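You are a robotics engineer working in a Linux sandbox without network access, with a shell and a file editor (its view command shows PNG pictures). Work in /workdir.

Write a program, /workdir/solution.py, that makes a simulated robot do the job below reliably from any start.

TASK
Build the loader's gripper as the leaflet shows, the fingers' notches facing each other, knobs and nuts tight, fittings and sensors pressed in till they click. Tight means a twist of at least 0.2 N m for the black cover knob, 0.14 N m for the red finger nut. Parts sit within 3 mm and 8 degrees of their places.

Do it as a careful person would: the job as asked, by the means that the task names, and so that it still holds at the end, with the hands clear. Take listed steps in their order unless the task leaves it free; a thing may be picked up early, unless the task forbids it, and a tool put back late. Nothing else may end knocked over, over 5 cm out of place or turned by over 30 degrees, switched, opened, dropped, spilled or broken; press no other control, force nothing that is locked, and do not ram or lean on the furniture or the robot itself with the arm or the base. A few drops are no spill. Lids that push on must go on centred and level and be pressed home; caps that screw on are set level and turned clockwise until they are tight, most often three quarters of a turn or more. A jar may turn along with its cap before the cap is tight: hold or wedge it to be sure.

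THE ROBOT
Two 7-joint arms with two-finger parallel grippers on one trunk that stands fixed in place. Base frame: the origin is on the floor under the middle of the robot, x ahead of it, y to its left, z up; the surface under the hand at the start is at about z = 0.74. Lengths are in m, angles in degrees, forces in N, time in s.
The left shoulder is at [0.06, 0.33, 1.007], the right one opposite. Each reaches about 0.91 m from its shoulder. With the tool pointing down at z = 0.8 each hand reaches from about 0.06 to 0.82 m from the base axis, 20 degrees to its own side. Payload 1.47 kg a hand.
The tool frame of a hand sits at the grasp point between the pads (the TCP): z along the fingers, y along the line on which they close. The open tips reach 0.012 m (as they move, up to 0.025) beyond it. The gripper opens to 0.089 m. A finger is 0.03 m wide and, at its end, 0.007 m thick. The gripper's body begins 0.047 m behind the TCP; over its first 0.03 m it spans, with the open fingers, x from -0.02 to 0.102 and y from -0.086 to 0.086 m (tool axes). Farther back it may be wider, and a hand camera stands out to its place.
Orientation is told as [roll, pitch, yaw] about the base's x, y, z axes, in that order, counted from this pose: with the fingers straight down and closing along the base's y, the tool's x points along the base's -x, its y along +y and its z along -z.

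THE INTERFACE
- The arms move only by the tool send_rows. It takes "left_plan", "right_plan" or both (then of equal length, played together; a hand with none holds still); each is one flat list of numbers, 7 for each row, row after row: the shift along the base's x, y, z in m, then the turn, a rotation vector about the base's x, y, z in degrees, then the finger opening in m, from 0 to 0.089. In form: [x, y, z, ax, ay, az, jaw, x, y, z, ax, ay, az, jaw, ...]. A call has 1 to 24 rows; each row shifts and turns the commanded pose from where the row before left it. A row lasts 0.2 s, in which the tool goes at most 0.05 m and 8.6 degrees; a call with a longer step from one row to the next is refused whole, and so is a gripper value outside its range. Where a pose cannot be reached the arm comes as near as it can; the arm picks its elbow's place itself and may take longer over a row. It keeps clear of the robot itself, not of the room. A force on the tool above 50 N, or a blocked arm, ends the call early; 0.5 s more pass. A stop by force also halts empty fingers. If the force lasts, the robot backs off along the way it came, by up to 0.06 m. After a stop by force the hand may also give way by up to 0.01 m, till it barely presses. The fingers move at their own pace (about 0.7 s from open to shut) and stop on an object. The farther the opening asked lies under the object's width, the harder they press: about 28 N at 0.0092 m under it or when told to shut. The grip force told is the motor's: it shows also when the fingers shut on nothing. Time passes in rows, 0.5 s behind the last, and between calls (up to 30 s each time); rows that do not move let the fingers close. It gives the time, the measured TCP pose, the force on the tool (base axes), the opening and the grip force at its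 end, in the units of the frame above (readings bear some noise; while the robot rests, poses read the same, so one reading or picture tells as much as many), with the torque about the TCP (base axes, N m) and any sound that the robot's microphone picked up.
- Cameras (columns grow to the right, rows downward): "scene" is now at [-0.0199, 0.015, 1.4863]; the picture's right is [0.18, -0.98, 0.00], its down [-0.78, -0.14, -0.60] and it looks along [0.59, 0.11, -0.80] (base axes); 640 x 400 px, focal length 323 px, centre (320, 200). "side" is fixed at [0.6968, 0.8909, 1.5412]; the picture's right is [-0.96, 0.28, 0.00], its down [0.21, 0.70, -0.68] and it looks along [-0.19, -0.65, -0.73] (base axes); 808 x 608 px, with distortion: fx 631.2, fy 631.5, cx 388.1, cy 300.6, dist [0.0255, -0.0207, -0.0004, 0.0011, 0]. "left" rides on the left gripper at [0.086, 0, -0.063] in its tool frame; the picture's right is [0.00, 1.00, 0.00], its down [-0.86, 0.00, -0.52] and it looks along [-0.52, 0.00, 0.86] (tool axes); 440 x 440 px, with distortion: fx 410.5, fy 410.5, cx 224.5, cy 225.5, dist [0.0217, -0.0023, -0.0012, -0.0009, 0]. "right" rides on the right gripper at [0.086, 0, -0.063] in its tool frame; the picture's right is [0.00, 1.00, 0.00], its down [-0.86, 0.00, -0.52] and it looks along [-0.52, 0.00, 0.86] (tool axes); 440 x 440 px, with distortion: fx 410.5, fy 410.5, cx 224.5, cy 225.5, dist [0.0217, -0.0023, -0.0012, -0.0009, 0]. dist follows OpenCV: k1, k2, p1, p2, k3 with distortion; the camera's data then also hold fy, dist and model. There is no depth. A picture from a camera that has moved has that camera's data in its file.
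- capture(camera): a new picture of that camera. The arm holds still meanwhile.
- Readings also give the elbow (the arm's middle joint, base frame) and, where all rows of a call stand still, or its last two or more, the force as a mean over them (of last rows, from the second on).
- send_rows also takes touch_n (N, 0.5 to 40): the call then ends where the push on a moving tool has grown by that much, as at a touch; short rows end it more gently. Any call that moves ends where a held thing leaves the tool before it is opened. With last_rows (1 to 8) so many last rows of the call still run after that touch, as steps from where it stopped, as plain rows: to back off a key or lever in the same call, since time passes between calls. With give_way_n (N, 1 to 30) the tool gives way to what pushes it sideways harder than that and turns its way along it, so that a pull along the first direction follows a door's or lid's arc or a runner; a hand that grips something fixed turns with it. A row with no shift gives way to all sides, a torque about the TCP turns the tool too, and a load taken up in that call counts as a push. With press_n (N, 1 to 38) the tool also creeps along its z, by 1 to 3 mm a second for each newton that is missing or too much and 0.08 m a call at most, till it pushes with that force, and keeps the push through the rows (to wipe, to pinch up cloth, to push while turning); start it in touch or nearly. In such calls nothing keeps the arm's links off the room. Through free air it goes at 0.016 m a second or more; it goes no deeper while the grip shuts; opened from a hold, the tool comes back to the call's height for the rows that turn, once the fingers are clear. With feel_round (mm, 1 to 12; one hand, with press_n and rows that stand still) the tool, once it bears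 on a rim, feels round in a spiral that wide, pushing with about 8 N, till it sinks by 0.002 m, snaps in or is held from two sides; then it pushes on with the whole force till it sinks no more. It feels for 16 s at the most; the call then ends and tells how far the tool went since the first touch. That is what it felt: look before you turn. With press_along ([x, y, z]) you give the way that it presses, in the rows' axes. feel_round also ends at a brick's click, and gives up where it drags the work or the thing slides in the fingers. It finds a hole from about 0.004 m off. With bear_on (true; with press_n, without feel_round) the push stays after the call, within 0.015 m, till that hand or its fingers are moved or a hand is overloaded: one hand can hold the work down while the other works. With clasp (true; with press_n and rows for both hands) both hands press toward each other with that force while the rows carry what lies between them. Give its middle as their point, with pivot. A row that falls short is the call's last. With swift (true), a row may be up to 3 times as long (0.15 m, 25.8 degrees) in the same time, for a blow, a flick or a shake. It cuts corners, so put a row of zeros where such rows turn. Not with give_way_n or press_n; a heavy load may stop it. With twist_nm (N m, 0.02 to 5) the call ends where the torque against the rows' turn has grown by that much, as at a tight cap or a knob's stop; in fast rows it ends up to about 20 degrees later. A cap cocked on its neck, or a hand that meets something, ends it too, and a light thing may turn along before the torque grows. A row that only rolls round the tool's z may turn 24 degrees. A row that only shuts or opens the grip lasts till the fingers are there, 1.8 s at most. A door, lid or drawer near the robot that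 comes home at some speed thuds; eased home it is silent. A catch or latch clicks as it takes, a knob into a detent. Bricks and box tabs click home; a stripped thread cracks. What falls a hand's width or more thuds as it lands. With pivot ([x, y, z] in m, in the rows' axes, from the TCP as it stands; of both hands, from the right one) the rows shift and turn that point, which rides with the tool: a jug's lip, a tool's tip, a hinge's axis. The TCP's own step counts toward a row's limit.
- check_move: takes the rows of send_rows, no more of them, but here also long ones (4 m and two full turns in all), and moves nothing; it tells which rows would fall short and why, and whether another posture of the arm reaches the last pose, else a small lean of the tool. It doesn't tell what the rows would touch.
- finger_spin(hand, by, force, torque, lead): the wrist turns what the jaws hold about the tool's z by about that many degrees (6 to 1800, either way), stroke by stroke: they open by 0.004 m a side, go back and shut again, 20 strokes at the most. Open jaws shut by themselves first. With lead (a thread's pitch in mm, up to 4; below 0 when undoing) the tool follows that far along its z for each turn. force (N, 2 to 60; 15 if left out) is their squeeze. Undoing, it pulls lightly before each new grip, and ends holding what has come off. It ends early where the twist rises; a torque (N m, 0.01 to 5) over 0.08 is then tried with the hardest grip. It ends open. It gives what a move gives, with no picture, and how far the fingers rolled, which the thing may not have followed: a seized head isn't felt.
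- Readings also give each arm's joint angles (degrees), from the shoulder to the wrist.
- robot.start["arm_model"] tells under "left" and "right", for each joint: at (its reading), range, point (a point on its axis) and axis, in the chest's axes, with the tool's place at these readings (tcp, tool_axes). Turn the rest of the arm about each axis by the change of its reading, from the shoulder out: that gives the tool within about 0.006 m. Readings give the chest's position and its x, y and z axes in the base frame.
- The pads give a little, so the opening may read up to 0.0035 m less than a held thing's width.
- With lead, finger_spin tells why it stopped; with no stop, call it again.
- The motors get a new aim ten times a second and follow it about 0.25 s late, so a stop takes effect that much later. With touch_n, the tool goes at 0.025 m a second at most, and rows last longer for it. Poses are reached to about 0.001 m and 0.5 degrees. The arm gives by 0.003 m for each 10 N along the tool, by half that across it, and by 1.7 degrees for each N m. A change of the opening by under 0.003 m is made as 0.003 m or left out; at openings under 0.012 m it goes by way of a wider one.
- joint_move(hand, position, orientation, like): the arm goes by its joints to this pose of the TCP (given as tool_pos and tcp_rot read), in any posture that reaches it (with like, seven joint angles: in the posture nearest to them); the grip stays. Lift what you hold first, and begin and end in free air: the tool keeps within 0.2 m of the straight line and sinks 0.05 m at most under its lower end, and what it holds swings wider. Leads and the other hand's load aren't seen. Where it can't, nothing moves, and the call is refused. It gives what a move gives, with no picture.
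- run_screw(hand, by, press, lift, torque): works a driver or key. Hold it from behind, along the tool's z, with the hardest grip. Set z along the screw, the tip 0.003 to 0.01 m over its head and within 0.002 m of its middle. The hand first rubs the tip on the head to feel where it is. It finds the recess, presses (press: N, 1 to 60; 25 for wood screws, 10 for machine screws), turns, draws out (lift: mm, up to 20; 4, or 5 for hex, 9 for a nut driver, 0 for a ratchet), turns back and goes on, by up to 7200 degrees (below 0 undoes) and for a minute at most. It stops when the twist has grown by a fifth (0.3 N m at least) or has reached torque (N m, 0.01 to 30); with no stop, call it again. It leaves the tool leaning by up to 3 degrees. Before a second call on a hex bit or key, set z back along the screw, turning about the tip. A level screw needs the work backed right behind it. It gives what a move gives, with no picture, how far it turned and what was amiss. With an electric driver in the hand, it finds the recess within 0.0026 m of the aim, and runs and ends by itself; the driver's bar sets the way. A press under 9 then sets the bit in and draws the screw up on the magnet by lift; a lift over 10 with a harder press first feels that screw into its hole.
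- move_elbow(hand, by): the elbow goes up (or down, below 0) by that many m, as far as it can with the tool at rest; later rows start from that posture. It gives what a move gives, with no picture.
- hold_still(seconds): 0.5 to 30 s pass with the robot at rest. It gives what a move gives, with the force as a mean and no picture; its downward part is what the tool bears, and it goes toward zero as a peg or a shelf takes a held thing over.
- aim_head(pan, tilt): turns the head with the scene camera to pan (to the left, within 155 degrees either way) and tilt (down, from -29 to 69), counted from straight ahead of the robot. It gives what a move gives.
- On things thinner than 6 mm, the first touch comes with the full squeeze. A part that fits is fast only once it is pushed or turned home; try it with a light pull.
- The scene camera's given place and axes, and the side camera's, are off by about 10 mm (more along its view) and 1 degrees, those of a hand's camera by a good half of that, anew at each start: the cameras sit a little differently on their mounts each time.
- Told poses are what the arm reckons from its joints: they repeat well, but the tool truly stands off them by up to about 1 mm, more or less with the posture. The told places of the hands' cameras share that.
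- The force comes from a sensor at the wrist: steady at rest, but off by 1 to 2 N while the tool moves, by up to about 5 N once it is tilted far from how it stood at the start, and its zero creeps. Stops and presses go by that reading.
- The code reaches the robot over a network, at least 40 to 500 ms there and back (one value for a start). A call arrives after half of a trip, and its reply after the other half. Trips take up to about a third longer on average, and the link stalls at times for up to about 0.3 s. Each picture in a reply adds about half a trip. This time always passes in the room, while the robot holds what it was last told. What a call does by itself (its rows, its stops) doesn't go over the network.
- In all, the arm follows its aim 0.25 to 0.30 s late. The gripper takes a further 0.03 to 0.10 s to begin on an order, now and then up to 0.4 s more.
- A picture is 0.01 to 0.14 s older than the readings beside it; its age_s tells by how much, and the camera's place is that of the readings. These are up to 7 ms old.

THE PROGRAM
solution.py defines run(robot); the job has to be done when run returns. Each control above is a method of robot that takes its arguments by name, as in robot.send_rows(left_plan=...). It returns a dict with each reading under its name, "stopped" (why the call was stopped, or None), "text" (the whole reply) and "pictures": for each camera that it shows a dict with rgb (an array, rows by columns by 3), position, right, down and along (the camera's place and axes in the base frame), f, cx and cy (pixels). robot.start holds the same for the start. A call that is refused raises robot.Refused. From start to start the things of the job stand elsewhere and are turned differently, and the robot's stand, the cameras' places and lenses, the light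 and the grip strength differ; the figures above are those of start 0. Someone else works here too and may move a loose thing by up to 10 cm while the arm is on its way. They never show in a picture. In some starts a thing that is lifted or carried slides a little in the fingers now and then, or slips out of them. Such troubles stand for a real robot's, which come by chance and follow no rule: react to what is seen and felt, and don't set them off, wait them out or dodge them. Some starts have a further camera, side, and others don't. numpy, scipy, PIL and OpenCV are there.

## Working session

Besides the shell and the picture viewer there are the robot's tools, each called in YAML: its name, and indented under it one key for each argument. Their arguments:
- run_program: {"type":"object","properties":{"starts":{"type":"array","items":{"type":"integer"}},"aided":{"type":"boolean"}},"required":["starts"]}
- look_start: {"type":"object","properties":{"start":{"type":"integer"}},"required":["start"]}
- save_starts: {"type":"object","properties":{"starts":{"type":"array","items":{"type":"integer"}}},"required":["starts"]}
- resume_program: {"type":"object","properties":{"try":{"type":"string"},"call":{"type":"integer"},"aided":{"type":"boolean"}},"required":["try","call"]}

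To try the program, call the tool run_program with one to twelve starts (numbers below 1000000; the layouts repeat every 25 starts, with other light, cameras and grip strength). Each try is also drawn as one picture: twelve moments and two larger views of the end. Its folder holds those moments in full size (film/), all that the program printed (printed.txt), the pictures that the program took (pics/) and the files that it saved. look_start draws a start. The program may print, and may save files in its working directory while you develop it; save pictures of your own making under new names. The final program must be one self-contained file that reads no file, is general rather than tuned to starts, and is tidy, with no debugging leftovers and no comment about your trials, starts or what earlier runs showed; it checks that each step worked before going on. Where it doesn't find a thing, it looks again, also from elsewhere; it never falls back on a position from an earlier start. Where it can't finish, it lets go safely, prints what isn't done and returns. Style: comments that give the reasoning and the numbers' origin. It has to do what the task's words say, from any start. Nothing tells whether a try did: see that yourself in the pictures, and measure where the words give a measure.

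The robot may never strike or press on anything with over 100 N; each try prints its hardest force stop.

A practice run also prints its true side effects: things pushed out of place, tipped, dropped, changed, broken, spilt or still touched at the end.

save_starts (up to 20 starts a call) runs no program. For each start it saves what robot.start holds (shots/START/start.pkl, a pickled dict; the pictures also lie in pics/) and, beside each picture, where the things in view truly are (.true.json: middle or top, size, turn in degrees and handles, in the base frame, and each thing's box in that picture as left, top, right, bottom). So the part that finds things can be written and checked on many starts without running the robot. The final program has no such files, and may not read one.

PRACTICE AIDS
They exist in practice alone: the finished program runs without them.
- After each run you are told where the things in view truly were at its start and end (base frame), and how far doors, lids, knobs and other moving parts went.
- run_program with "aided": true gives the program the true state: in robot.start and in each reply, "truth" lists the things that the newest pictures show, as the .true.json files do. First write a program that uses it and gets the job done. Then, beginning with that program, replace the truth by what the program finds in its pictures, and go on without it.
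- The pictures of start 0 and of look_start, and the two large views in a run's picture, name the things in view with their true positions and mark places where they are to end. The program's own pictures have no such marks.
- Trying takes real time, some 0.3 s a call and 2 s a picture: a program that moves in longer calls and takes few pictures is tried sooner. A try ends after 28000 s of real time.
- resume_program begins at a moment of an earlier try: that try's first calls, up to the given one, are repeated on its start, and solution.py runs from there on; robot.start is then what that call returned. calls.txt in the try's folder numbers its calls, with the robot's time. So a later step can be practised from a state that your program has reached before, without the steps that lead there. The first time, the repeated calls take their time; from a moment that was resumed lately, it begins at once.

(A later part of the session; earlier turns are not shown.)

run_program:
  starts: [221,232,233,234,235,236,237,238,239,240,241,242]

```text
start 221: the program ran to its end; ended at 1470 s after 892 calls; force stops 0; side effects: none; picture: runs/053_start221/film.png
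truly, at the start (base frame, m): brass pinion middle [0.708, 0.172, 0.754], turned 147.0 degrees; slotted cover middle [0.711, 0.368, 0.757], turned -82.0 degrees; rack slide middle [0.467, 0.172, 0.767], turned 125.0 degrees; blue riser block middle [0.753, 0.09, 0.746], turned 97.0 degrees; notched finger middle [0.54, -0.213, 0.747], turned 21.0 degrees; rack slide middle [0.475, 0.438, 0.767], turned 147.0 degrees; blue riser block middle [0.783, -0.22, 0.746], turned -55.0 degrees; notched finger middle [0.42, 0.016, 0.747], turned 32.0 degrees; black cover knob middle [0.509, 0.007, 0.748], turned -124.0 degrees; red finger nut middle [0.731, -0.327, 0.748], turned -138.0 degrees; orange jaw sensor middle [0.612, -0.092, 0.748], turned 88.0 degrees; black cover knob middle [0.47, 0.328, 0.748], turned 152.0 degrees; red finger nut middle [0.755, -0.15, 0.748], turned 66.0 degrees; brass air fitting middle [0.554, -0.099, 0.748], turned -30.0 degrees; orange jaw sensor middle [0.719, 0.129, 0.749], turned 38.0 degrees
truly, at the end (base frame, m): brass pinion middle [0.619, 0.1, 0.79], turned -166.0 degrees; slotted cover middle [0.62, 0.1, 0.791], turned -90.0 degrees; rack slide middle [0.62, 0.084, 0.803], turned -90.0 degrees; blue riser block middle [0.62, 0.154, 0.801], turned 90.0 degrees; notched finger middle [0.62, 0.059, 0.814], turned -90.0 degrees; rack slide middle [0.62, 0.118, 0.803], turned 90.0 degrees; blue riser block middle [0.62, 0.047, 0.801], turned 0.0 degrees; notched finger middle [0.62, 0.142, 0.814], turned 90.0 degrees; black cover knob middle [0.62, 0.002, 0.802], turned -126.0 degrees; red finger nut middle [0.62, 0.047, 0.83], turned -101.0 degrees; brass air fitting middle [0.57, 0.074, 0.774], turned 90.0 degrees; orange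 jaw sensor middle [0.57, 0.18, 0.78], turned -170.0 degrees; black cover knob middle [0.62, 0.198, 0.802], turned 84.0 degrees; red finger nut middle [0.62, 0.155, 0.83], turned 164.0 degrees; brass air fitting middle [0.57, 0.126, 0.774], turned 90.0 degrees; orange jaw sensor middle [0.57, 0.02, 0.78], turned -135.0 degrees
The gripper is built.

start 232: the program ran to its end; ended at 1358 s after 882 calls; force stops 0; side effects: none; picture: runs/053_start232/film.png
truly, at the start (base frame, m): brass pinion middle [0.562, 0.212, 0.754], turned -166.0 degrees; slotted cover middle [0.705, 0.249, 0.757], turned -106.0 degrees; rack slide middle [0.725, 0.068, 0.767], turned -161.0 degrees; blue riser block middle [0.796, -0.325, 0.746], turned -149.0 degrees; notched finger middle [0.49, -0.027, 0.747], turned -134.0 degrees; rack slide middle [0.477, 0.184, 0.767], turned 71.0 degrees; blue riser block middle [0.475, -0.493, 0.746], turned -174.0 degrees; notched finger middle [0.548, -0.305, 0.747], turned -5.0 degrees; black cover knob middle [0.589, 0.355, 0.748], turned -19.0 degrees; red finger nut middle [0.756, -0.128, 0.748], turned 78.0 degrees; brass air fitting middle [0.622, -0.26, 0.748], turned 155.0 degrees; orange jaw sensor middle [0.718, -0.037, 0.748], turned -155.0 degrees; black cover knob middle [0.409, 0.286, 0.748], turned 92.0 degrees; red finger nut middle [0.72, -0.19, 0.748], turned -170.0 degrees; brass air fitting middle [0.478, -0.092, 0.748], turned 21.0 degrees; orange jaw sensor middle [0.37, -0.255, 0.748], turned 144.0 degrees
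truly, at the end (base frame, m): brass pinion middle [0.62, -0.05, 0.79], turned -175.0 degrees; slotted cover middle [0.62, -0.05, 0.791], turned 90.0 degrees; rack slide middle [0.62, -0.065, 0.803], turned -91.0 degrees; blue riser block middle [0.621, 0.004, 0.801], turned -90.0 degrees; notched finger middle [0.62, -0.008, 0.814], turned 90.0 degrees; rack slide middle [0.62, -0.034, 0.803], turned 89.0 degrees; blue riser block middle [0.62, -0.102, 0.801], turned -91.0 degrees; notched finger middle [0.62, -0.09, 0.814], turned -91.0 degrees; black cover knob middle [0.62, 0.048, 0.802], turned -96.0 degrees; red finger nut middle [0.62, -0.102, 0.83], turned 101.0 degrees; brass air fitting middle [0.57, -0.076, 0.774], turned 90.0 degrees; orange jaw sensor middle [0.57, -0.13, 0.78], turned 179.0 degrees; black cover knob middle [0.62, -0.148, 0.802], turned 54.0 degrees; red finger nut middle [0.62, 0.003, 0.83], turned -163.0 degrees; brass air fitting middle [0.57, -0.024, 0.774], turned 75.0 degrees; orange jaw sensor middle [0.57, 0.03, 0.78], turned 169.0 degrees
Trouble: the rack is no longer where it was seen
The gripper is built.

start 233: the program ran to its end; ended at 1429 s after 890 calls; force stops 0; side effects: none; picture: runs/053_start233/film.png
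truly, at the start (base frame, m): brass pinion middle [0.534, 0.092, 0.754], turned 7.0 degrees; slotted cover middle [0.749, 0.217, 0.757], turned -102.0 degrees; rack slide middle [0.741, -0.003, 0.767], turned -59.0 degrees; blue riser block middle [0.526, -0.019, 0.746], turned -92.0 degrees; notched finger middle [0.46, -0.095, 0.747], turned 61.0 degrees; rack slide middle [0.45, 0.109, 0.767], turned 39.0 degrees; blue riser block middle [0.491, -0.584, 0.746], turned 34.0 degrees; notched finger middle [0.707, -0.121, 0.747], turned -132.0 degrees; black cover knob middle [0.519, 0.216, 0.748], turned 176.0 degrees; red finger nut middle [0.427, -0.433, 0.748], turned 21.0 degrees; brass air fitting middle [0.448, -0.299, 0.748], turned -138.0 degrees; orange jaw sensor middle [0.501, -0.19, 0.748], turned 34.0 degrees; black cover knob middle [0.427, 0.263, 0.748], turned -62.0 degrees; red finger nut middle [0.625, -0.309, 0.748], turned -76.0 degrees; brass air fitting middle [0.801, -0.352, 0.748], turned -53.0 degrees; orange jaw sensor middle [0.641, -0.449, 0.748], turned 36.0 degrees
truly, at the end (base frame, m): brass pinion middle [0.62, -0.1, 0.79], turned -20.0 degrees; slotted cover middle [0.62, -0.1, 0.791], turned 90.0 degrees; rack slide middle [0.621, -0.115, 0.803], turned -90.0 degrees; blue riser block middle [0.621, -0.046, 0.801], turned 0.0 degrees; notched finger middle [0.621, -0.058, 0.814], turned 90.0 degrees; rack slide middle [0.62, -0.083, 0.803], turned 89.0 degrees; blue riser block middle [0.621, -0.152, 0.801], turned 180.0 degrees; notched finger middle [0.62, -0.14, 0.814], turned -90.0 degrees; black cover knob middle [0.62, -0.198, 0.802], turned 140.0 degrees; red finger nut middle [0.621, -0.152, 0.83], turned 84.0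 degrees; brass air fitting middle [0.57, -0.074, 0.774], turned 90.0 degrees; orange jaw sensor middle [0.57, -0.02, 0.78], turned 171.0 degrees; black cover knob middle [0.62, -0.002, 0.802], turned -144.0 degrees; red finger nut middle [0.62, -0.046, 0.83], turned -80.0 degrees; brass air fitting middle [0.57, -0.126, 0.774], turned 89.0 degrees; orange jaw sensor middle [0.57, -0.18, 0.78], turned 151.0 degrees
Trouble: the rack is no longer where it was seen
The gripper is built.

start 234: the program ran to its end; ended at 1449 s after 952 calls; force stops 0; side effects: none; picture: runs/053_start234/film.png
truly, at the start (base frame, m): brass pinion middle [0.373, 0.28, 0.754], turned 106.0 degrees; slotted cover middle [0.714, 0.357, 0.757], turned -82.0 degrees; rack slide middle [0.818, 0.334, 0.767], turned 109.0 degrees; blue riser block middle [0.554, -0.299, 0.746], turned 79.0 degrees; notched finger middle [0.634, -0.446, 0.747], turned -38.0 degrees; rack slide middle [0.533, 0.226, 0.767], turned 75.0 degrees; blue riser block middle [0.391, -0.05, 0.746], turned 74.0 degrees; notched finger middle [0.444, -0.113, 0.747], turned -20.0 degrees; black cover knob middle [0.697, 0.036, 0.748], turned 68.0 degrees; red finger nut middle [0.531, 0.107, 0.748], turned -54.0 degrees; brass air fitting middle [0.832, -0.25, 0.748], turned 90.0 degrees; orange jaw sensor middle [0.744, 0.106, 0.748], turned -65.0 degrees; black cover knob middle [0.334, 0.133, 0.748], turned -124.0 degrees; red finger nut middle [0.568, -0.136, 0.748], turned 4.0 degrees; brass air fitting middle [0.427, -0.279, 0.748], turned -116.0 degrees; orange jaw sensor middle [0.881, -0.32, 0.748], turned -101.0 degrees
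truly, at the end (base frame, m): brass pinion middle [0.62, 0.05, 0.79], turned 91.0 degrees; slotted cover middle [0.62, 0.05, 0.791], turned -90.0 degrees; rack slide middle [0.62, 0.066, 0.803], turned 89.0 degrees; blue riser block middle [0.62, -0.002, 0.801], turned 180.0 degrees; notched finger middle [0.619, 0.009, 0.814], turned -90.0 degrees; rack slide middle [0.62, 0.035, 0.803], turned -91.0 degrees; blue riser block middle [0.621, 0.103, 0.801], turned -1.0 degrees; notched finger middle [0.62, 0.091, 0.814], turned 89.0 degrees; black cover knob middle [0.62, -0.048, 0.802], turned -8.0 degrees; red finger nut middle [0.62, 0.103, 0.83], turned 103.0 degrees; brass air fitting middle [0.57, 0.024, 0.774], turned 150.0 degrees; orange jaw sensor middle [0.57, 0.13, 0.78], turned -170.0 degrees; black cover knob middle [0.62, 0.148, 0.802], turned -142.0 degrees; red finger nut middle [0.62, -0.002, 0.83], turned 17.0 degrees; brass air fitting middle [0.57, 0.076, 0.774], turned 91.0 degrees; orange jaw sensor middle [0.57, -0.03, 0.78], turned -176.0 degrees
Trouble: the fitting slipped out of the fingers
The gripper is built.

start 235: the program ran to its end; ended at 1364 s after 841 calls; force stops 0; side effects: none; picture: runs/053_start235/film.png
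truly, at the start (base frame, m): brass pinion middle [0.731, -0.025, 0.754], turned 63.0 degrees; slotted cover middle [0.725, 0.205, 0.757], turned -90.0 degrees; rack slide middle [0.454, 0.228, 0.767], turned -73.0 degrees; blue riser block middle [0.72, -0.075, 0.746], turned -98.0 degrees; notched finger middle [0.438, -0.095, 0.747], turned 35.0 degrees; rack slide middle [0.555, 0.123, 0.767], turned 7.0 degrees; blue riser block middle [0.731, -0.475, 0.746], turned 163.0 degrees; notched finger middle [0.556, -0.431, 0.747], turned -104.0 degrees; black cover knob middle [0.651, 0.124, 0.748], turned -51.0 degrees; red finger nut middle [0.608, -0.522, 0.748], turned -108.0 degrees; brass air fitting middle [0.422, -0.325, 0.748], turned -119.0 degrees; orange jaw sensor middle [0.642, -0.283, 0.748], turned 97.0 degrees; black cover knob middle [0.485, -0.002, 0.748], turned -135.0 degrees; red finger nut middle [0.375, -0.232, 0.748], turned -84.0 degrees; brass air fitting middle [0.497, -0.204, 0.748], turned -144.0 degrees; orange jaw sensor middle [0.721, -0.183, 0.748], turned 80.0 degrees
truly, at the end (base frame, m): brass pinion middle [0.62, -0.05, 0.79], turned 62.0 degrees; slotted cover middle [0.62, -0.051, 0.791], turned -90.0 degrees; rack slide middle [0.62, -0.034, 0.803], turned 89.0 degrees; blue riser block middle [0.621, 0.003, 0.801], turned -1.0 degrees; notched finger middle [0.621, -0.009, 0.814], turned 89.0 degrees; rack slide middle [0.62, -0.066, 0.803], turned -90.0 degrees; blue riser block middle [0.62, -0.102, 0.801], turned -90.0 degrees; notched finger middle [0.62, -0.091, 0.814], turned -90.0 degrees; black cover knob middle [0.62, 0.048, 0.802], turned -68.0 degrees; red finger nut middle [0.62, -0.103, 0.83], turned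 -28.0 degrees; brass air fitting middle [0.57, -0.076, 0.774], turned 86.0 degrees; orange jaw sensor middle [0.57, -0.13, 0.78], turned 169.0 degrees; black cover knob middle [0.62, -0.148, 0.802], turned -130.0 degrees; red finger nut middle [0.62, 0.003, 0.83], turned -48.0 degrees; brass air fitting middle [0.57, -0.024, 0.774], turned 90.0 degrees; orange jaw sensor middle [0.57, 0.03, 0.78], turned 170.0 degrees
Trouble: the rack is no longer where it was seen
The gripper is built.

start 236: the program ran to its end; ended at 1291 s after 837 calls; force stops 0; side effects: none; picture: runs/053_start236/film.png
truly, at the start (base frame, m): brass pinion middle [0.752, -0.02, 0.754], turned 68.0 degrees; slotted cover middle [0.673, 0.219, 0.757], turned -91.0 degrees; rack slide middle [0.432, -0.067, 0.767], turned 40.0 degrees; blue riser block middle [0.75, -0.141, 0.746], turned -32.0 degrees; notched finger middle [0.373, -0.217, 0.747], turned -66.0 degrees; rack slide middle [0.41, 0.315, 0.767], turned -141.0 degrees; blue riser block middle [0.512, -0.176, 0.746], turned 23.0 degrees; notched finger middle [0.504, 0.028, 0.747], turned -88.0 degrees; black cover knob middle [0.685, -0.052, 0.748], turned -72.0 degrees; red finger nut middle [0.642, -0.36, 0.748], turned -126.0 degrees; brass air fitting middle [0.73, 0.028, 0.748], turned 109.0 degrees; orange jaw sensor middle [0.575, -0.296, 0.748], turned -81.0 degrees; black cover knob middle [0.607, 0.255, 0.748], turned -88.0 degrees; red finger nut middle [0.451, -0.235, 0.748], turned 156.0 degrees; brass air fitting middle [0.45, -0.351, 0.748], turned -136.0 degrees; orange jaw sensor middle [0.639, -0.452, 0.748], turned -83.0 degrees
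truly, at the end (base frame, m): brass pinion middle [0.62, -0.05, 0.79], turned 58.0 degrees; slotted cover middle [0.62, -0.05, 0.791], turned -90.0 degrees; rack slide middle [0.62, -0.065, 0.803], turned -90.0 degrees; blue riser block middle [0.62, 0.003, 0.801], turned -1.0 degrees; notched finger middle [0.62, -0.09, 0.814], turned -90.0 degrees; rack slide middle [0.62, -0.035, 0.803], turned 89.0 degrees; blue riser block middle [0.62, -0.102, 0.801], turned 90.0 degrees; notched finger middle [0.62, -0.009, 0.814], turned 89.0 degrees; black cover knob middle [0.62, -0.148, 0.802], turned -38.0 degrees; red finger nut middle [0.62, -0.102, 0.83], turned -45.0 degrees; brass air fitting middle [0.57, -0.076, 0.774], turned 89.0 degrees; orange jaw sensor middle [0.57, -0.13, 0.78], turned 163.0 degrees; black cover knob middle [0.62, 0.048, 0.802], turned -141.0 degrees; red finger nut middle [0.62, 0.002, 0.83], turned 160.0 degrees; brass air fitting middle [0.57, -0.024, 0.774], turned 91.0 degrees; orange jaw sensor middle [0.57, 0.03, 0.78], turned 169.0 degrees
The gripper is built.

start 237: the program ran to its end; ended at 1437 s after 868 calls; force stops 0; side effects: none; picture: runs/053_start237/film.png
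truly, at the start (base frame, m): brass pinion middle [0.738, -0.086, 0.754], turned -127.0 degrees; slotted cover middle [0.693, 0.207, 0.757], turned -91.0 degrees; rack slide middle [0.367, 0.173, 0.767], turned 160.0 degrees; blue riser block middle [0.762, -0.258, 0.746], turned -30.0 degrees; notched finger middle [0.521, -0.304, 0.747], turned 13.0 degrees; rack slide middle [0.592, 0.142, 0.767], turned 118.0 degrees; blue riser block middle [0.763, -0.474, 0.746], turned 133.0 degrees; notched finger middle [0.435, 0.026, 0.747], turned 154.0 degrees; black cover knob middle [0.504, -0.009, 0.748], turned -126.0 degrees; red finger nut middle [0.42, -0.371, 0.748], turned 172.0 degrees; brass air fitting middle [0.654, -0.265, 0.748], turned -21.0 degrees; orange jaw sensor middle [0.5, -0.233, 0.748], turned 169.0 degrees; black cover knob middle [0.489, -0.108, 0.748], turned 126.0 degrees; red finger nut middle [0.619, -0.539, 0.748], turned -167.0 degrees; brass air fitting middle [0.643, -0.471, 0.748], turned -123.0 degrees; orange jaw sensor middle [0.707, -0.232, 0.748], turned 104.0 degrees
truly, at the end (base frame, m): brass pinion middle [0.62, -0.1, 0.79], turned -124.0 degrees; slotted cover middle [0.62, -0.1, 0.791], turned -90.0 degrees; rack slide middle [0.62, -0.084, 0.803], turned 89.0 degrees; blue riser block middle [0.621, -0.047, 0.801], turned 89.0 degrees; notched finger middle [0.62, -0.141, 0.814], turned -91.0 degrees; rack slide middle [0.62, -0.116, 0.803], turned -91.0 degrees; blue riser block middle [0.62, -0.153, 0.801], turned -90.0 degrees; notched finger middle [0.62, -0.059, 0.814], turned 90.0 degrees; black cover knob middle [0.62, -0.198, 0.802], turned -144.0 degrees; red finger nut middle [0.62, -0.047, 0.83],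 turned -155.0 degrees; brass air fitting middle [0.57, -0.074, 0.774], turned 89.0 degrees; orange jaw sensor middle [0.57, -0.18, 0.78], turned 159.0 degrees; black cover knob middle [0.62, -0.002, 0.802], turned 129.0 degrees; red finger nut middle [0.62, -0.153, 0.83], turned -134.0 degrees; brass air fitting middle [0.57, -0.126, 0.774], turned 90.0 degrees; orange jaw sensor middle [0.57, -0.02, 0.78], turned -180.0 degrees
Trouble: the notched finger is no longer where it was seen
The gripper is built.

start 238: the program ran to its end; ended at 1706 s after 1005 calls; force stops 0; side effects: none; picture: runs/053_start238/film.png
truly, at the start (base frame, m): brass pinion middle [0.505, 0.098, 0.754], turned -82.0 degrees; slotted cover middle [0.685, 0.416, 0.757], turned -84.0 degrees; rack slide middle [0.373, 0.097, 0.767], turned -46.0 degrees; blue riser block middle [0.42, -0.019, 0.746], turned 177.0 degrees; notched finger middle [0.443, -0.198, 0.747], turned 33.0 degrees; rack slide middle [0.341, 0.311, 0.767], turned 96.0 degrees; blue riser block middle [0.491, -0.05, 0.746], turned -63.0 degrees; notched finger middle [0.461, -0.298, 0.747], turned -45.0 degrees; black cover knob middle [0.525, 0.292, 0.748], turned 102.0 degrees; red finger nut middle [0.514, -0.157, 0.748], turned 55.0 degrees; brass air fitting middle [0.527, -0.107, 0.748], turned 166.0 degrees; orange jaw sensor middle [0.626, -0.222, 0.748], turned 172.0 degrees; black cover knob middle [0.588, 0.501, 0.748], turned 110.0 degrees; red finger nut middle [0.698, 0.006, 0.748], turned 5.0 degrees; brass air fitting middle [0.636, -0.102, 0.748], turned 107.0 degrees; orange jaw sensor middle [0.859, -0.086, 0.748], turned -86.0 degrees
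truly, at the end (base frame, m): brass pinion middle [0.62, 0.1, 0.79], turned -77.0 degrees; slotted cover middle [0.62, 0.1, 0.791], turned 90.0 degrees; rack slide middle [0.62, 0.085, 0.803], turned -91.0 degrees; blue riser block middle [0.62, 0.153, 0.801], turned 90.0 degrees; notched finger middle [0.62, 0.06, 0.814], turned -90.0 degrees; rack slide middle [0.62, 0.116, 0.803], turned 89.0 degrees; blue riser block middle [0.62, 0.048, 0.801], turned 0.0 degrees; notched finger middle [0.62, 0.141, 0.814], turned 90.0 degrees; black cover knob middle [0.62, 0.002, 0.802], turned 37.0 degrees; red finger nut middle [0.62, 0.048, 0.83], turned 44.0 degrees; brass air fitting middle [0.57, 0.074, 0.774], turned 90.0 degrees; orange jaw sensor middle [0.57, 0.02, 0.78], turned 133.0 degrees; black cover knob middle [0.62, 0.198, 0.802], turned 36.0 degrees; red finger nut middle [0.62, 0.153, 0.83], turned 23.0 degrees; brass air fitting middle [0.57, 0.126, 0.774], turned 90.0 degrees; orange jaw sensor middle [0.57, 0.18, 0.78], turned -119.0 degrees
Trouble: the rack slipped out of the fingers
Trouble: the notched finger is no longer where it was seen
The gripper is built.

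start 239: the program ran to its end; ended at 1418 s after 896 calls; force stops 0; side effects: none; picture: runs/053_start239/film.png
truly, at the start (base frame, m): brass pinion middle [0.51, 0.083, 0.754], turned 157.0 degrees; slotted cover middle [0.747, 0.262, 0.757], turned -81.0 degrees; rack slide middle [0.454, 0.444, 0.767], turned -136.0 degrees; blue riser block middle [0.752, -0.092, 0.746], turned 177.0 degrees; notched finger middle [0.441, 0.062, 0.747], turned -74.0 degrees; rack slide middle [0.598, 0.393, 0.767], turned -91.0 degrees; blue riser block middle [0.599, -0.4, 0.746], turned 37.0 degrees; notched finger middle [0.498, -0.303, 0.747], turned 136.0 degrees; black cover knob middle [0.518, 0.237, 0.748], turned 147.0 degrees; red finger nut middle [0.738, -0.427, 0.748], turned -110.0 degrees; brass air fitting middle [0.533, -0.234, 0.748], turned -155.0 degrees; orange jaw sensor middle [0.47, -0.047, 0.748], turned 110.0 degrees; black cover knob middle [0.419, 0.351, 0.748], turned -162.0 degrees; red finger nut middle [0.594, -0.223, 0.748], turned -57.0 degrees; brass air fitting middle [0.564, -0.172, 0.748], turned 90.0 degrees; orange jaw sensor middle [0.366, -0.304, 0.748], turned -93.0 degrees
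truly, at the end (base frame, m): brass pinion middle [0.62, 0.0, 0.79], turned 164.0 degrees; slotted cover middle [0.62, 0.0, 0.791], turned -90.0 degrees; rack slide middle [0.62, 0.017, 0.803], turned 89.0 degrees; blue riser block middle [0.621, 0.054, 0.801], turned 180.0 degrees; notched finger middle [0.62, 0.042, 0.814], turned 90.0 degrees; rack slide middle [0.62, -0.015, 0.803], turned -90.0 degrees; blue riser block middle [0.62, -0.052, 0.801], turned 90.0 degrees; notched finger middle [0.62, -0.04, 0.814], turned -90.0 degrees; black cover knob middle [0.62, -0.098, 0.802], turned 85.0 degrees; red finger nut middle [0.62, -0.052, 0.83], turned 135.0 degrees; brass air fitting middle [0.57, 0.026, 0.774], turned 90.0 degrees; orange jaw sensor middle [0.57, 0.08, 0.78], turned 174.0 degrees; black cover knob middle [0.62, 0.098, 0.802], turned 139.0 degrees; red finger nut middle [0.62, 0.054, 0.83], turned -43.0 degrees; brass air fitting middle [0.57, -0.026, 0.774], turned 91.0 degrees; orange jaw sensor middle [0.57, -0.08, 0.78], turned -170.0 degrees
The gripper is built.

start 240: the program ran to its end; ended at 1795 s after 992 calls; force stops 0; side effects: none; picture: runs/053_start240/film.png
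truly, at the start (base frame, m): brass pinion middle [0.698, 0.162, 0.754], turned 114.0 degrees; slotted cover middle [0.717, 0.339, 0.757], turned -81.0 degrees; rack slide middle [0.302, 0.186, 0.767], turned -121.0 degrees; blue riser block middle [0.701, 0.042, 0.746], turned 94.0 degrees; notched finger middle [0.399, 0.064, 0.747], turned -106.0 degrees; rack slide middle [0.6, 0.431, 0.767], turned 6.0 degrees; blue riser block middle [0.533, -0.325, 0.746], turned -132.0 degrees; notched finger middle [0.798, -0.259, 0.747], turned -52.0 degrees; black cover knob middle [0.426, 0.162, 0.748], turned -146.0 degrees; red finger nut middle [0.751, -0.14, 0.748], turned -102.0 degrees; brass air fitting middle [0.752, 0.129, 0.748], turned 101.0 degrees; orange jaw sensor middle [0.573, -0.228, 0.748], turned -76.0 degrees; black cover knob middle [0.628, 0.307, 0.748], turned -45.0 degrees; red finger nut middle [0.583, -0.298, 0.748], turned 59.0 degrees; brass air fitting middle [0.696, -0.005, 0.748], turned -18.0 degrees; orange jaw sensor middle [0.638, -0.156, 0.748], turned -43.0 degrees
truly, at the end (base frame, m): brass pinion middle [0.62, 0.05, 0.79], turned -92.0 degrees; slotted cover middle [0.62, 0.05, 0.791], turned -90.0 degrees; rack slide middle [0.62, 0.035, 0.803], turned -90.0 degrees; blue riser block middle [0.62, 0.103, 0.801], turned 0.0 degrees; notched finger middle [0.62, 0.091, 0.814], turned 90.0 degrees; rack slide middle [0.62, 0.066, 0.803], turned 90.0 degrees; blue riser block middle [0.621, -0.002, 0.801], turned 0.0 degrees; notched finger middle [0.621, 0.01, 0.814], turned -90.0 degrees; black cover knob middle [0.62, -0.048, 0.802], turned 172.0 degrees; red finger nut middle [0.62, 0.103, 0.83], turned -19.0 degrees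; brass air fitting middle [0.57, 0.076, 0.774], turned -89.0 degrees; orange jaw sensor middle [0.57, 0.13, 0.78], turned -169.0 degrees; black cover knob middle [0.62, 0.148, 0.802], turned -97.0 degrees; red finger nut middle [0.62, -0.002, 0.83], turned -63.0 degrees; brass air fitting middle [0.57, 0.024, 0.774], turned 90.0 degrees; orange jaw sensor middle [0.57, -0.03, 0.78], turned 159.0 degrees
Trouble: the pinion slipped out of the fingers
Trouble: the fitting slipped out of the fingers
The gripper is built.

start 241: the program ran to its end; ended at 1337 s after 888 calls; force stops 0; side effects: none; picture: runs/053_start241/film.png
truly, at the start (base frame, m): brass pinion middle [0.598, 0.355, 0.754], turned 135.0 degrees; slotted cover middle [0.692, 0.383, 0.757], turned -94.0 degrees; rack slide middle [0.465, 0.082, 0.767], turned 142.0 degrees; blue riser block middle [0.686, -0.402, 0.746], turned -41.0 degrees; notched finger middle [0.374, -0.232, 0.747], turned 40.0 degrees; rack slide middle [0.436, 0.474, 0.767], turned 114.0 degrees; blue riser block middle [0.456, -0.061, 0.746], turned -74.0 degrees; notched finger middle [0.448, -0.151, 0.747], turned 39.0 degrees; black cover knob middle [0.567, 0.452, 0.748], turned -33.0 degrees; red finger nut middle [0.59, -0.253, 0.748], turned -99.0 degrees; brass air fitting middle [0.69, -0.043, 0.748], turned -15.0 degrees; orange jaw sensor middle [0.602, -0.117, 0.748], turned -109.0 degrees; black cover knob middle [0.443, 0.203, 0.748], turned -92.0 degrees; red finger nut middle [0.79, -0.22, 0.748], turned -112.0 degrees; brass air fitting middle [0.625, -0.194, 0.748], turned 38.0 degrees; orange jaw sensor middle [0.539, -0.094, 0.748], turned -95.0 degrees
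truly, at the end (base frame, m): brass pinion middle [0.62, 0.1, 0.79], turned 125.0 degrees; slotted cover middle [0.62, 0.099, 0.791], turned 90.0 degrees; rack slide middle [0.62, 0.084, 0.803], turned -90.0 degrees; blue riser block middle [0.62, 0.047, 0.801], turned 89.0 degrees; notched finger middle [0.62, 0.059, 0.814], turned -91.0 degrees; rack slide middle [0.62, 0.116, 0.803], turned 89.0 degrees; blue riser block middle [0.62, 0.153, 0.801], turned -90.0 degrees; notched finger middle [0.62, 0.141, 0.814], turned 89.0 degrees; black cover knob middle [0.62, 0.198, 0.802], turned -95.0 degrees; red finger nut middle [0.62, 0.047, 0.83], turned -77.0 degrees; brass air fitting middle [0.57, 0.126, 0.774], turned 102.0 degrees; orange jaw sensor middle [0.57, 0.02, 0.78], turned -175.0 degrees; black cover knob middle [0.62, 0.002, 0.802], turned -144.0 degrees; red finger nut middle [0.62, 0.153, 0.83], turned -40.0 degrees; brass air fitting middle [0.57, 0.074, 0.774], turned 90.0 degrees; orange jaw sensor middle [0.57, 0.18, 0.78], turned -86.0 degrees
The gripper is built.

start 242: the program ran to its end; ended at 1482 s after 875 calls; force stops 0; side effects: none; picture: runs/053_start242/film.png
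truly, at the start (base frame, m): brass pinion middle [0.538, -0.226, 0.754], turned -62.0 degrees; slotted cover middle [0.682, 0.229, 0.757], turned -90.0 degrees; rack slide middle [0.58, 0.162, 0.767], turned 23.0 degrees; blue riser block middle [0.449, -0.239, 0.746], turned 36.0 degrees; notched finger middle [0.549, -0.41, 0.747], turned -27.0 degrees; rack slide middle [0.402, 0.117, 0.767], turned -44.0 degrees; blue riser block middle [0.461, -0.072, 0.746], turned -144.0 degrees; notched finger middle [0.422, -0.349, 0.747], turned -25.0 degrees; black cover knob middle [0.601, 0.249, 0.748], turned -28.0 degrees; red finger nut middle [0.703, -0.188, 0.748], turned 79.0 degrees; brass air fitting middle [0.542, -0.306, 0.748], turned -76.0 degrees; orange jaw sensor middle [0.812, -0.377, 0.748], turned -7.0 degrees; black cover knob middle [0.459, 0.23, 0.748], turned 120.0 degrees; red finger nut middle [0.704, -0.014, 0.748], turned -55.0 degrees; brass air fitting middle [0.435, -0.179, 0.748], turned 110.0 degrees; orange jaw sensor middle [0.857, -0.323, 0.748], turned -45.0 degrees
truly, at the end (base frame, m): brass pinion middle [0.62, -0.05, 0.79], turned -30.0 degrees; slotted cover middle [0.62, -0.05, 0.791], turned -90.0 degrees; rack slide middle [0.62, -0.033, 0.803], turned 89.0 degrees; blue riser block middle [0.619, -0.103, 0.801], turned 90.0 degrees; notched finger middle [0.62, -0.091, 0.814], turned -90.0 degrees; rack slide middle [0.62, -0.066, 0.803], turned -91.0 degrees; blue riser block middle [0.621, 0.004, 0.801], turned -90.0 degrees; notched finger middle [0.62, -0.008, 0.814], turned 90.0 degrees; black cover knob middle [0.62, 0.048, 0.802], turned -96.0 degrees; red finger nut middle [0.62, -0.103, 0.83], turned 178.0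 degrees; brass air fitting middle [0.57, -0.024, 0.774], turned 90.0 degrees; orange jaw sensor middle [0.57, -0.13, 0.78], turned 171.0 degrees; black cover knob middle [0.62, -0.148, 0.802], turned 98.0 degrees; red finger nut middle [0.62, 0.004, 0.83], turned -153.0 degrees; brass air fitting middle [0.57, -0.076, 0.774], turned 90.0 degrees; orange jaw sensor middle [0.57, 0.03, 0.78], turned 170.0 degrees
Trouble: the pinion is no longer where it was seen
The gripper is built.
```

View /workdir/runs/053_start240/film.png

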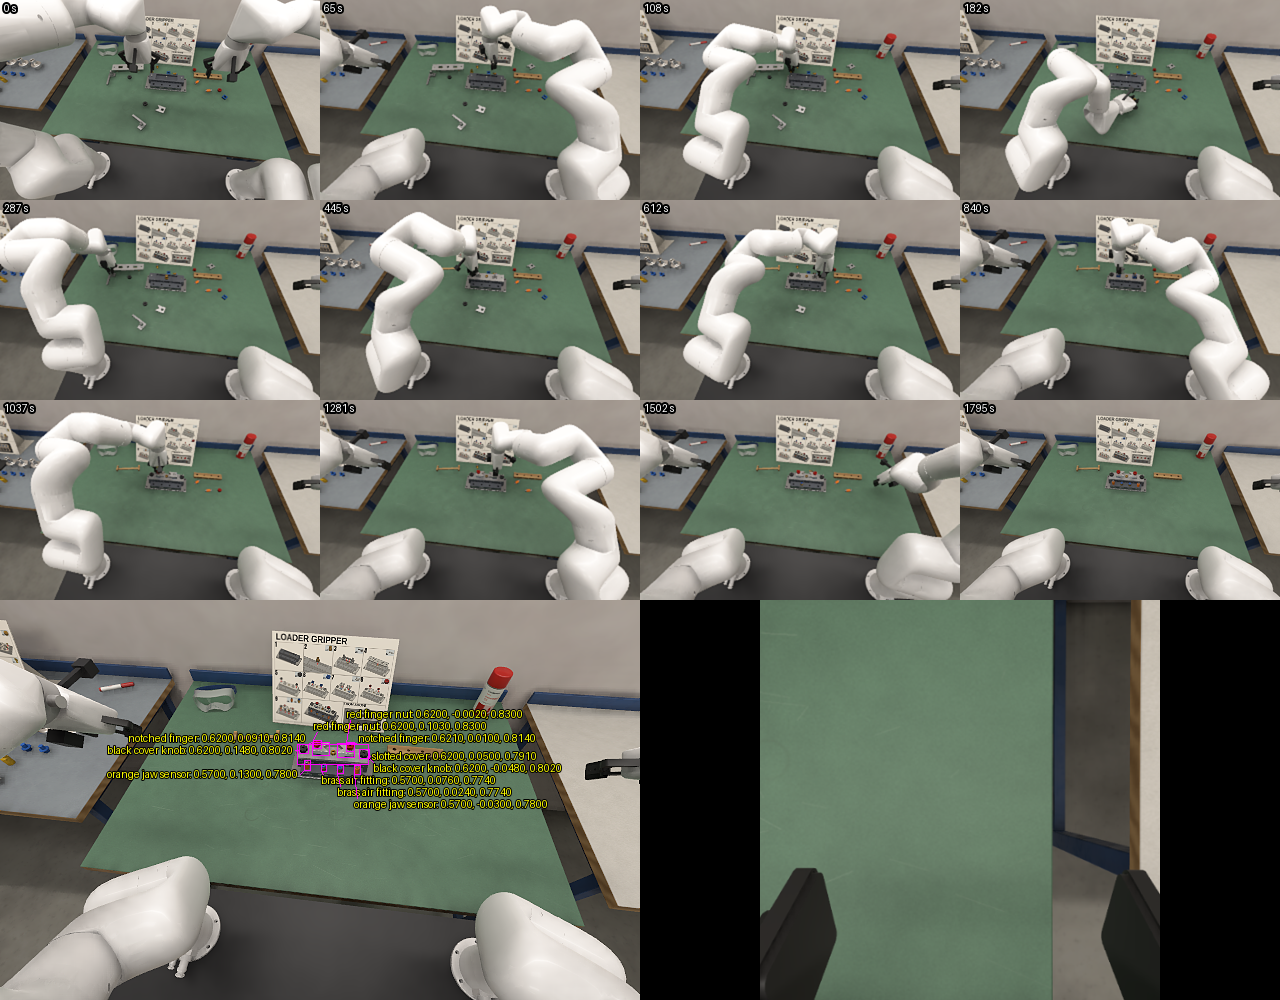

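```bash
cd /workdir && cmp solution.py backup_final_f.py && sed -n 1,40p solution.py && grep -n -i "open(\|truth\|pickle\|trial\|earlier run\|start [0-9]\|debug\|TODO\|log(" solution.py; python3 -m pyflakes solution.py 2>&1 | head; grep -n "print(" solution.py
```

```text
"""Builds the loader's gripper from the parts on the mat, in the leaflet's order.

Seeing: each part has a small model, which is found in the hand cameras' pictures by its colour
and then fitted by its edges. The share of a model's edges that a picture bears out is called its
support: 0.6 to 0.9 for a right pose, under 0.4 for one that is off by a millimetre or more. The
fixed body serves to calibrate both cameras, and as the reference just before each insertion.

Planning: arm, grasp and goal are chosen by cost, over a height map of the table and the arm model.
Costs have no unit; 1 stands for a mild drawback, such as a hand that leans by 15 degrees.

Doing: each step takes a part, watches it in the fingers, lowers it in by touch, screws it tight or
presses it till it clicks, and looks whether it sits. A step that fails raises Trouble and is tried
anew; a part that has fallen is looked for and laid back on the mat first.
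"""

import copy
import functools
import itertools

import cv2
import numpy as np
from scipy import ndimage, optimize, spatial
from scipy.spatial.transform import Rotation

MM = 0.001
UP = np.array([0.0, 0.0, 1.0])
DOWN_TOOL = np.diag([-1.0, 1.0, -1.0])  # tool axes at roll = pitch = yaw = 0
HANDS = ("left", "right")


class Trouble(Exception):
    """A step did not work out; the caller looks again and retries."""


# --------------------------------------------------------------------------
# Poses: 4 x 4 matrices, metres; angles in degrees
# --------------------------------------------------------------------------

def turn(vector):
    return Rotation.from_rotvec(vector, degrees=True).as_matrix()
693:    red, green, blue = np.moveaxis(np.log(cv2.GaussianBlur(rgb.astype(np.float32), (0, 0), 0.7) + 6), -1, 0)
1683:            todo = (costs.min(0) > 0.7 * row) & ((rise == 0) | (depths - rise >= grip.least))
1684:            costs[row, todo] = 0.7 * row + heights.crowding(raised(tools[todo], rise), grip.width, opening)
python3.13: No module named pyflakes
2586:                print(f"Trouble: {trouble}")
2602:        print(f"Not done: {', '.join(left)}." if left else "The gripper is built.")
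```

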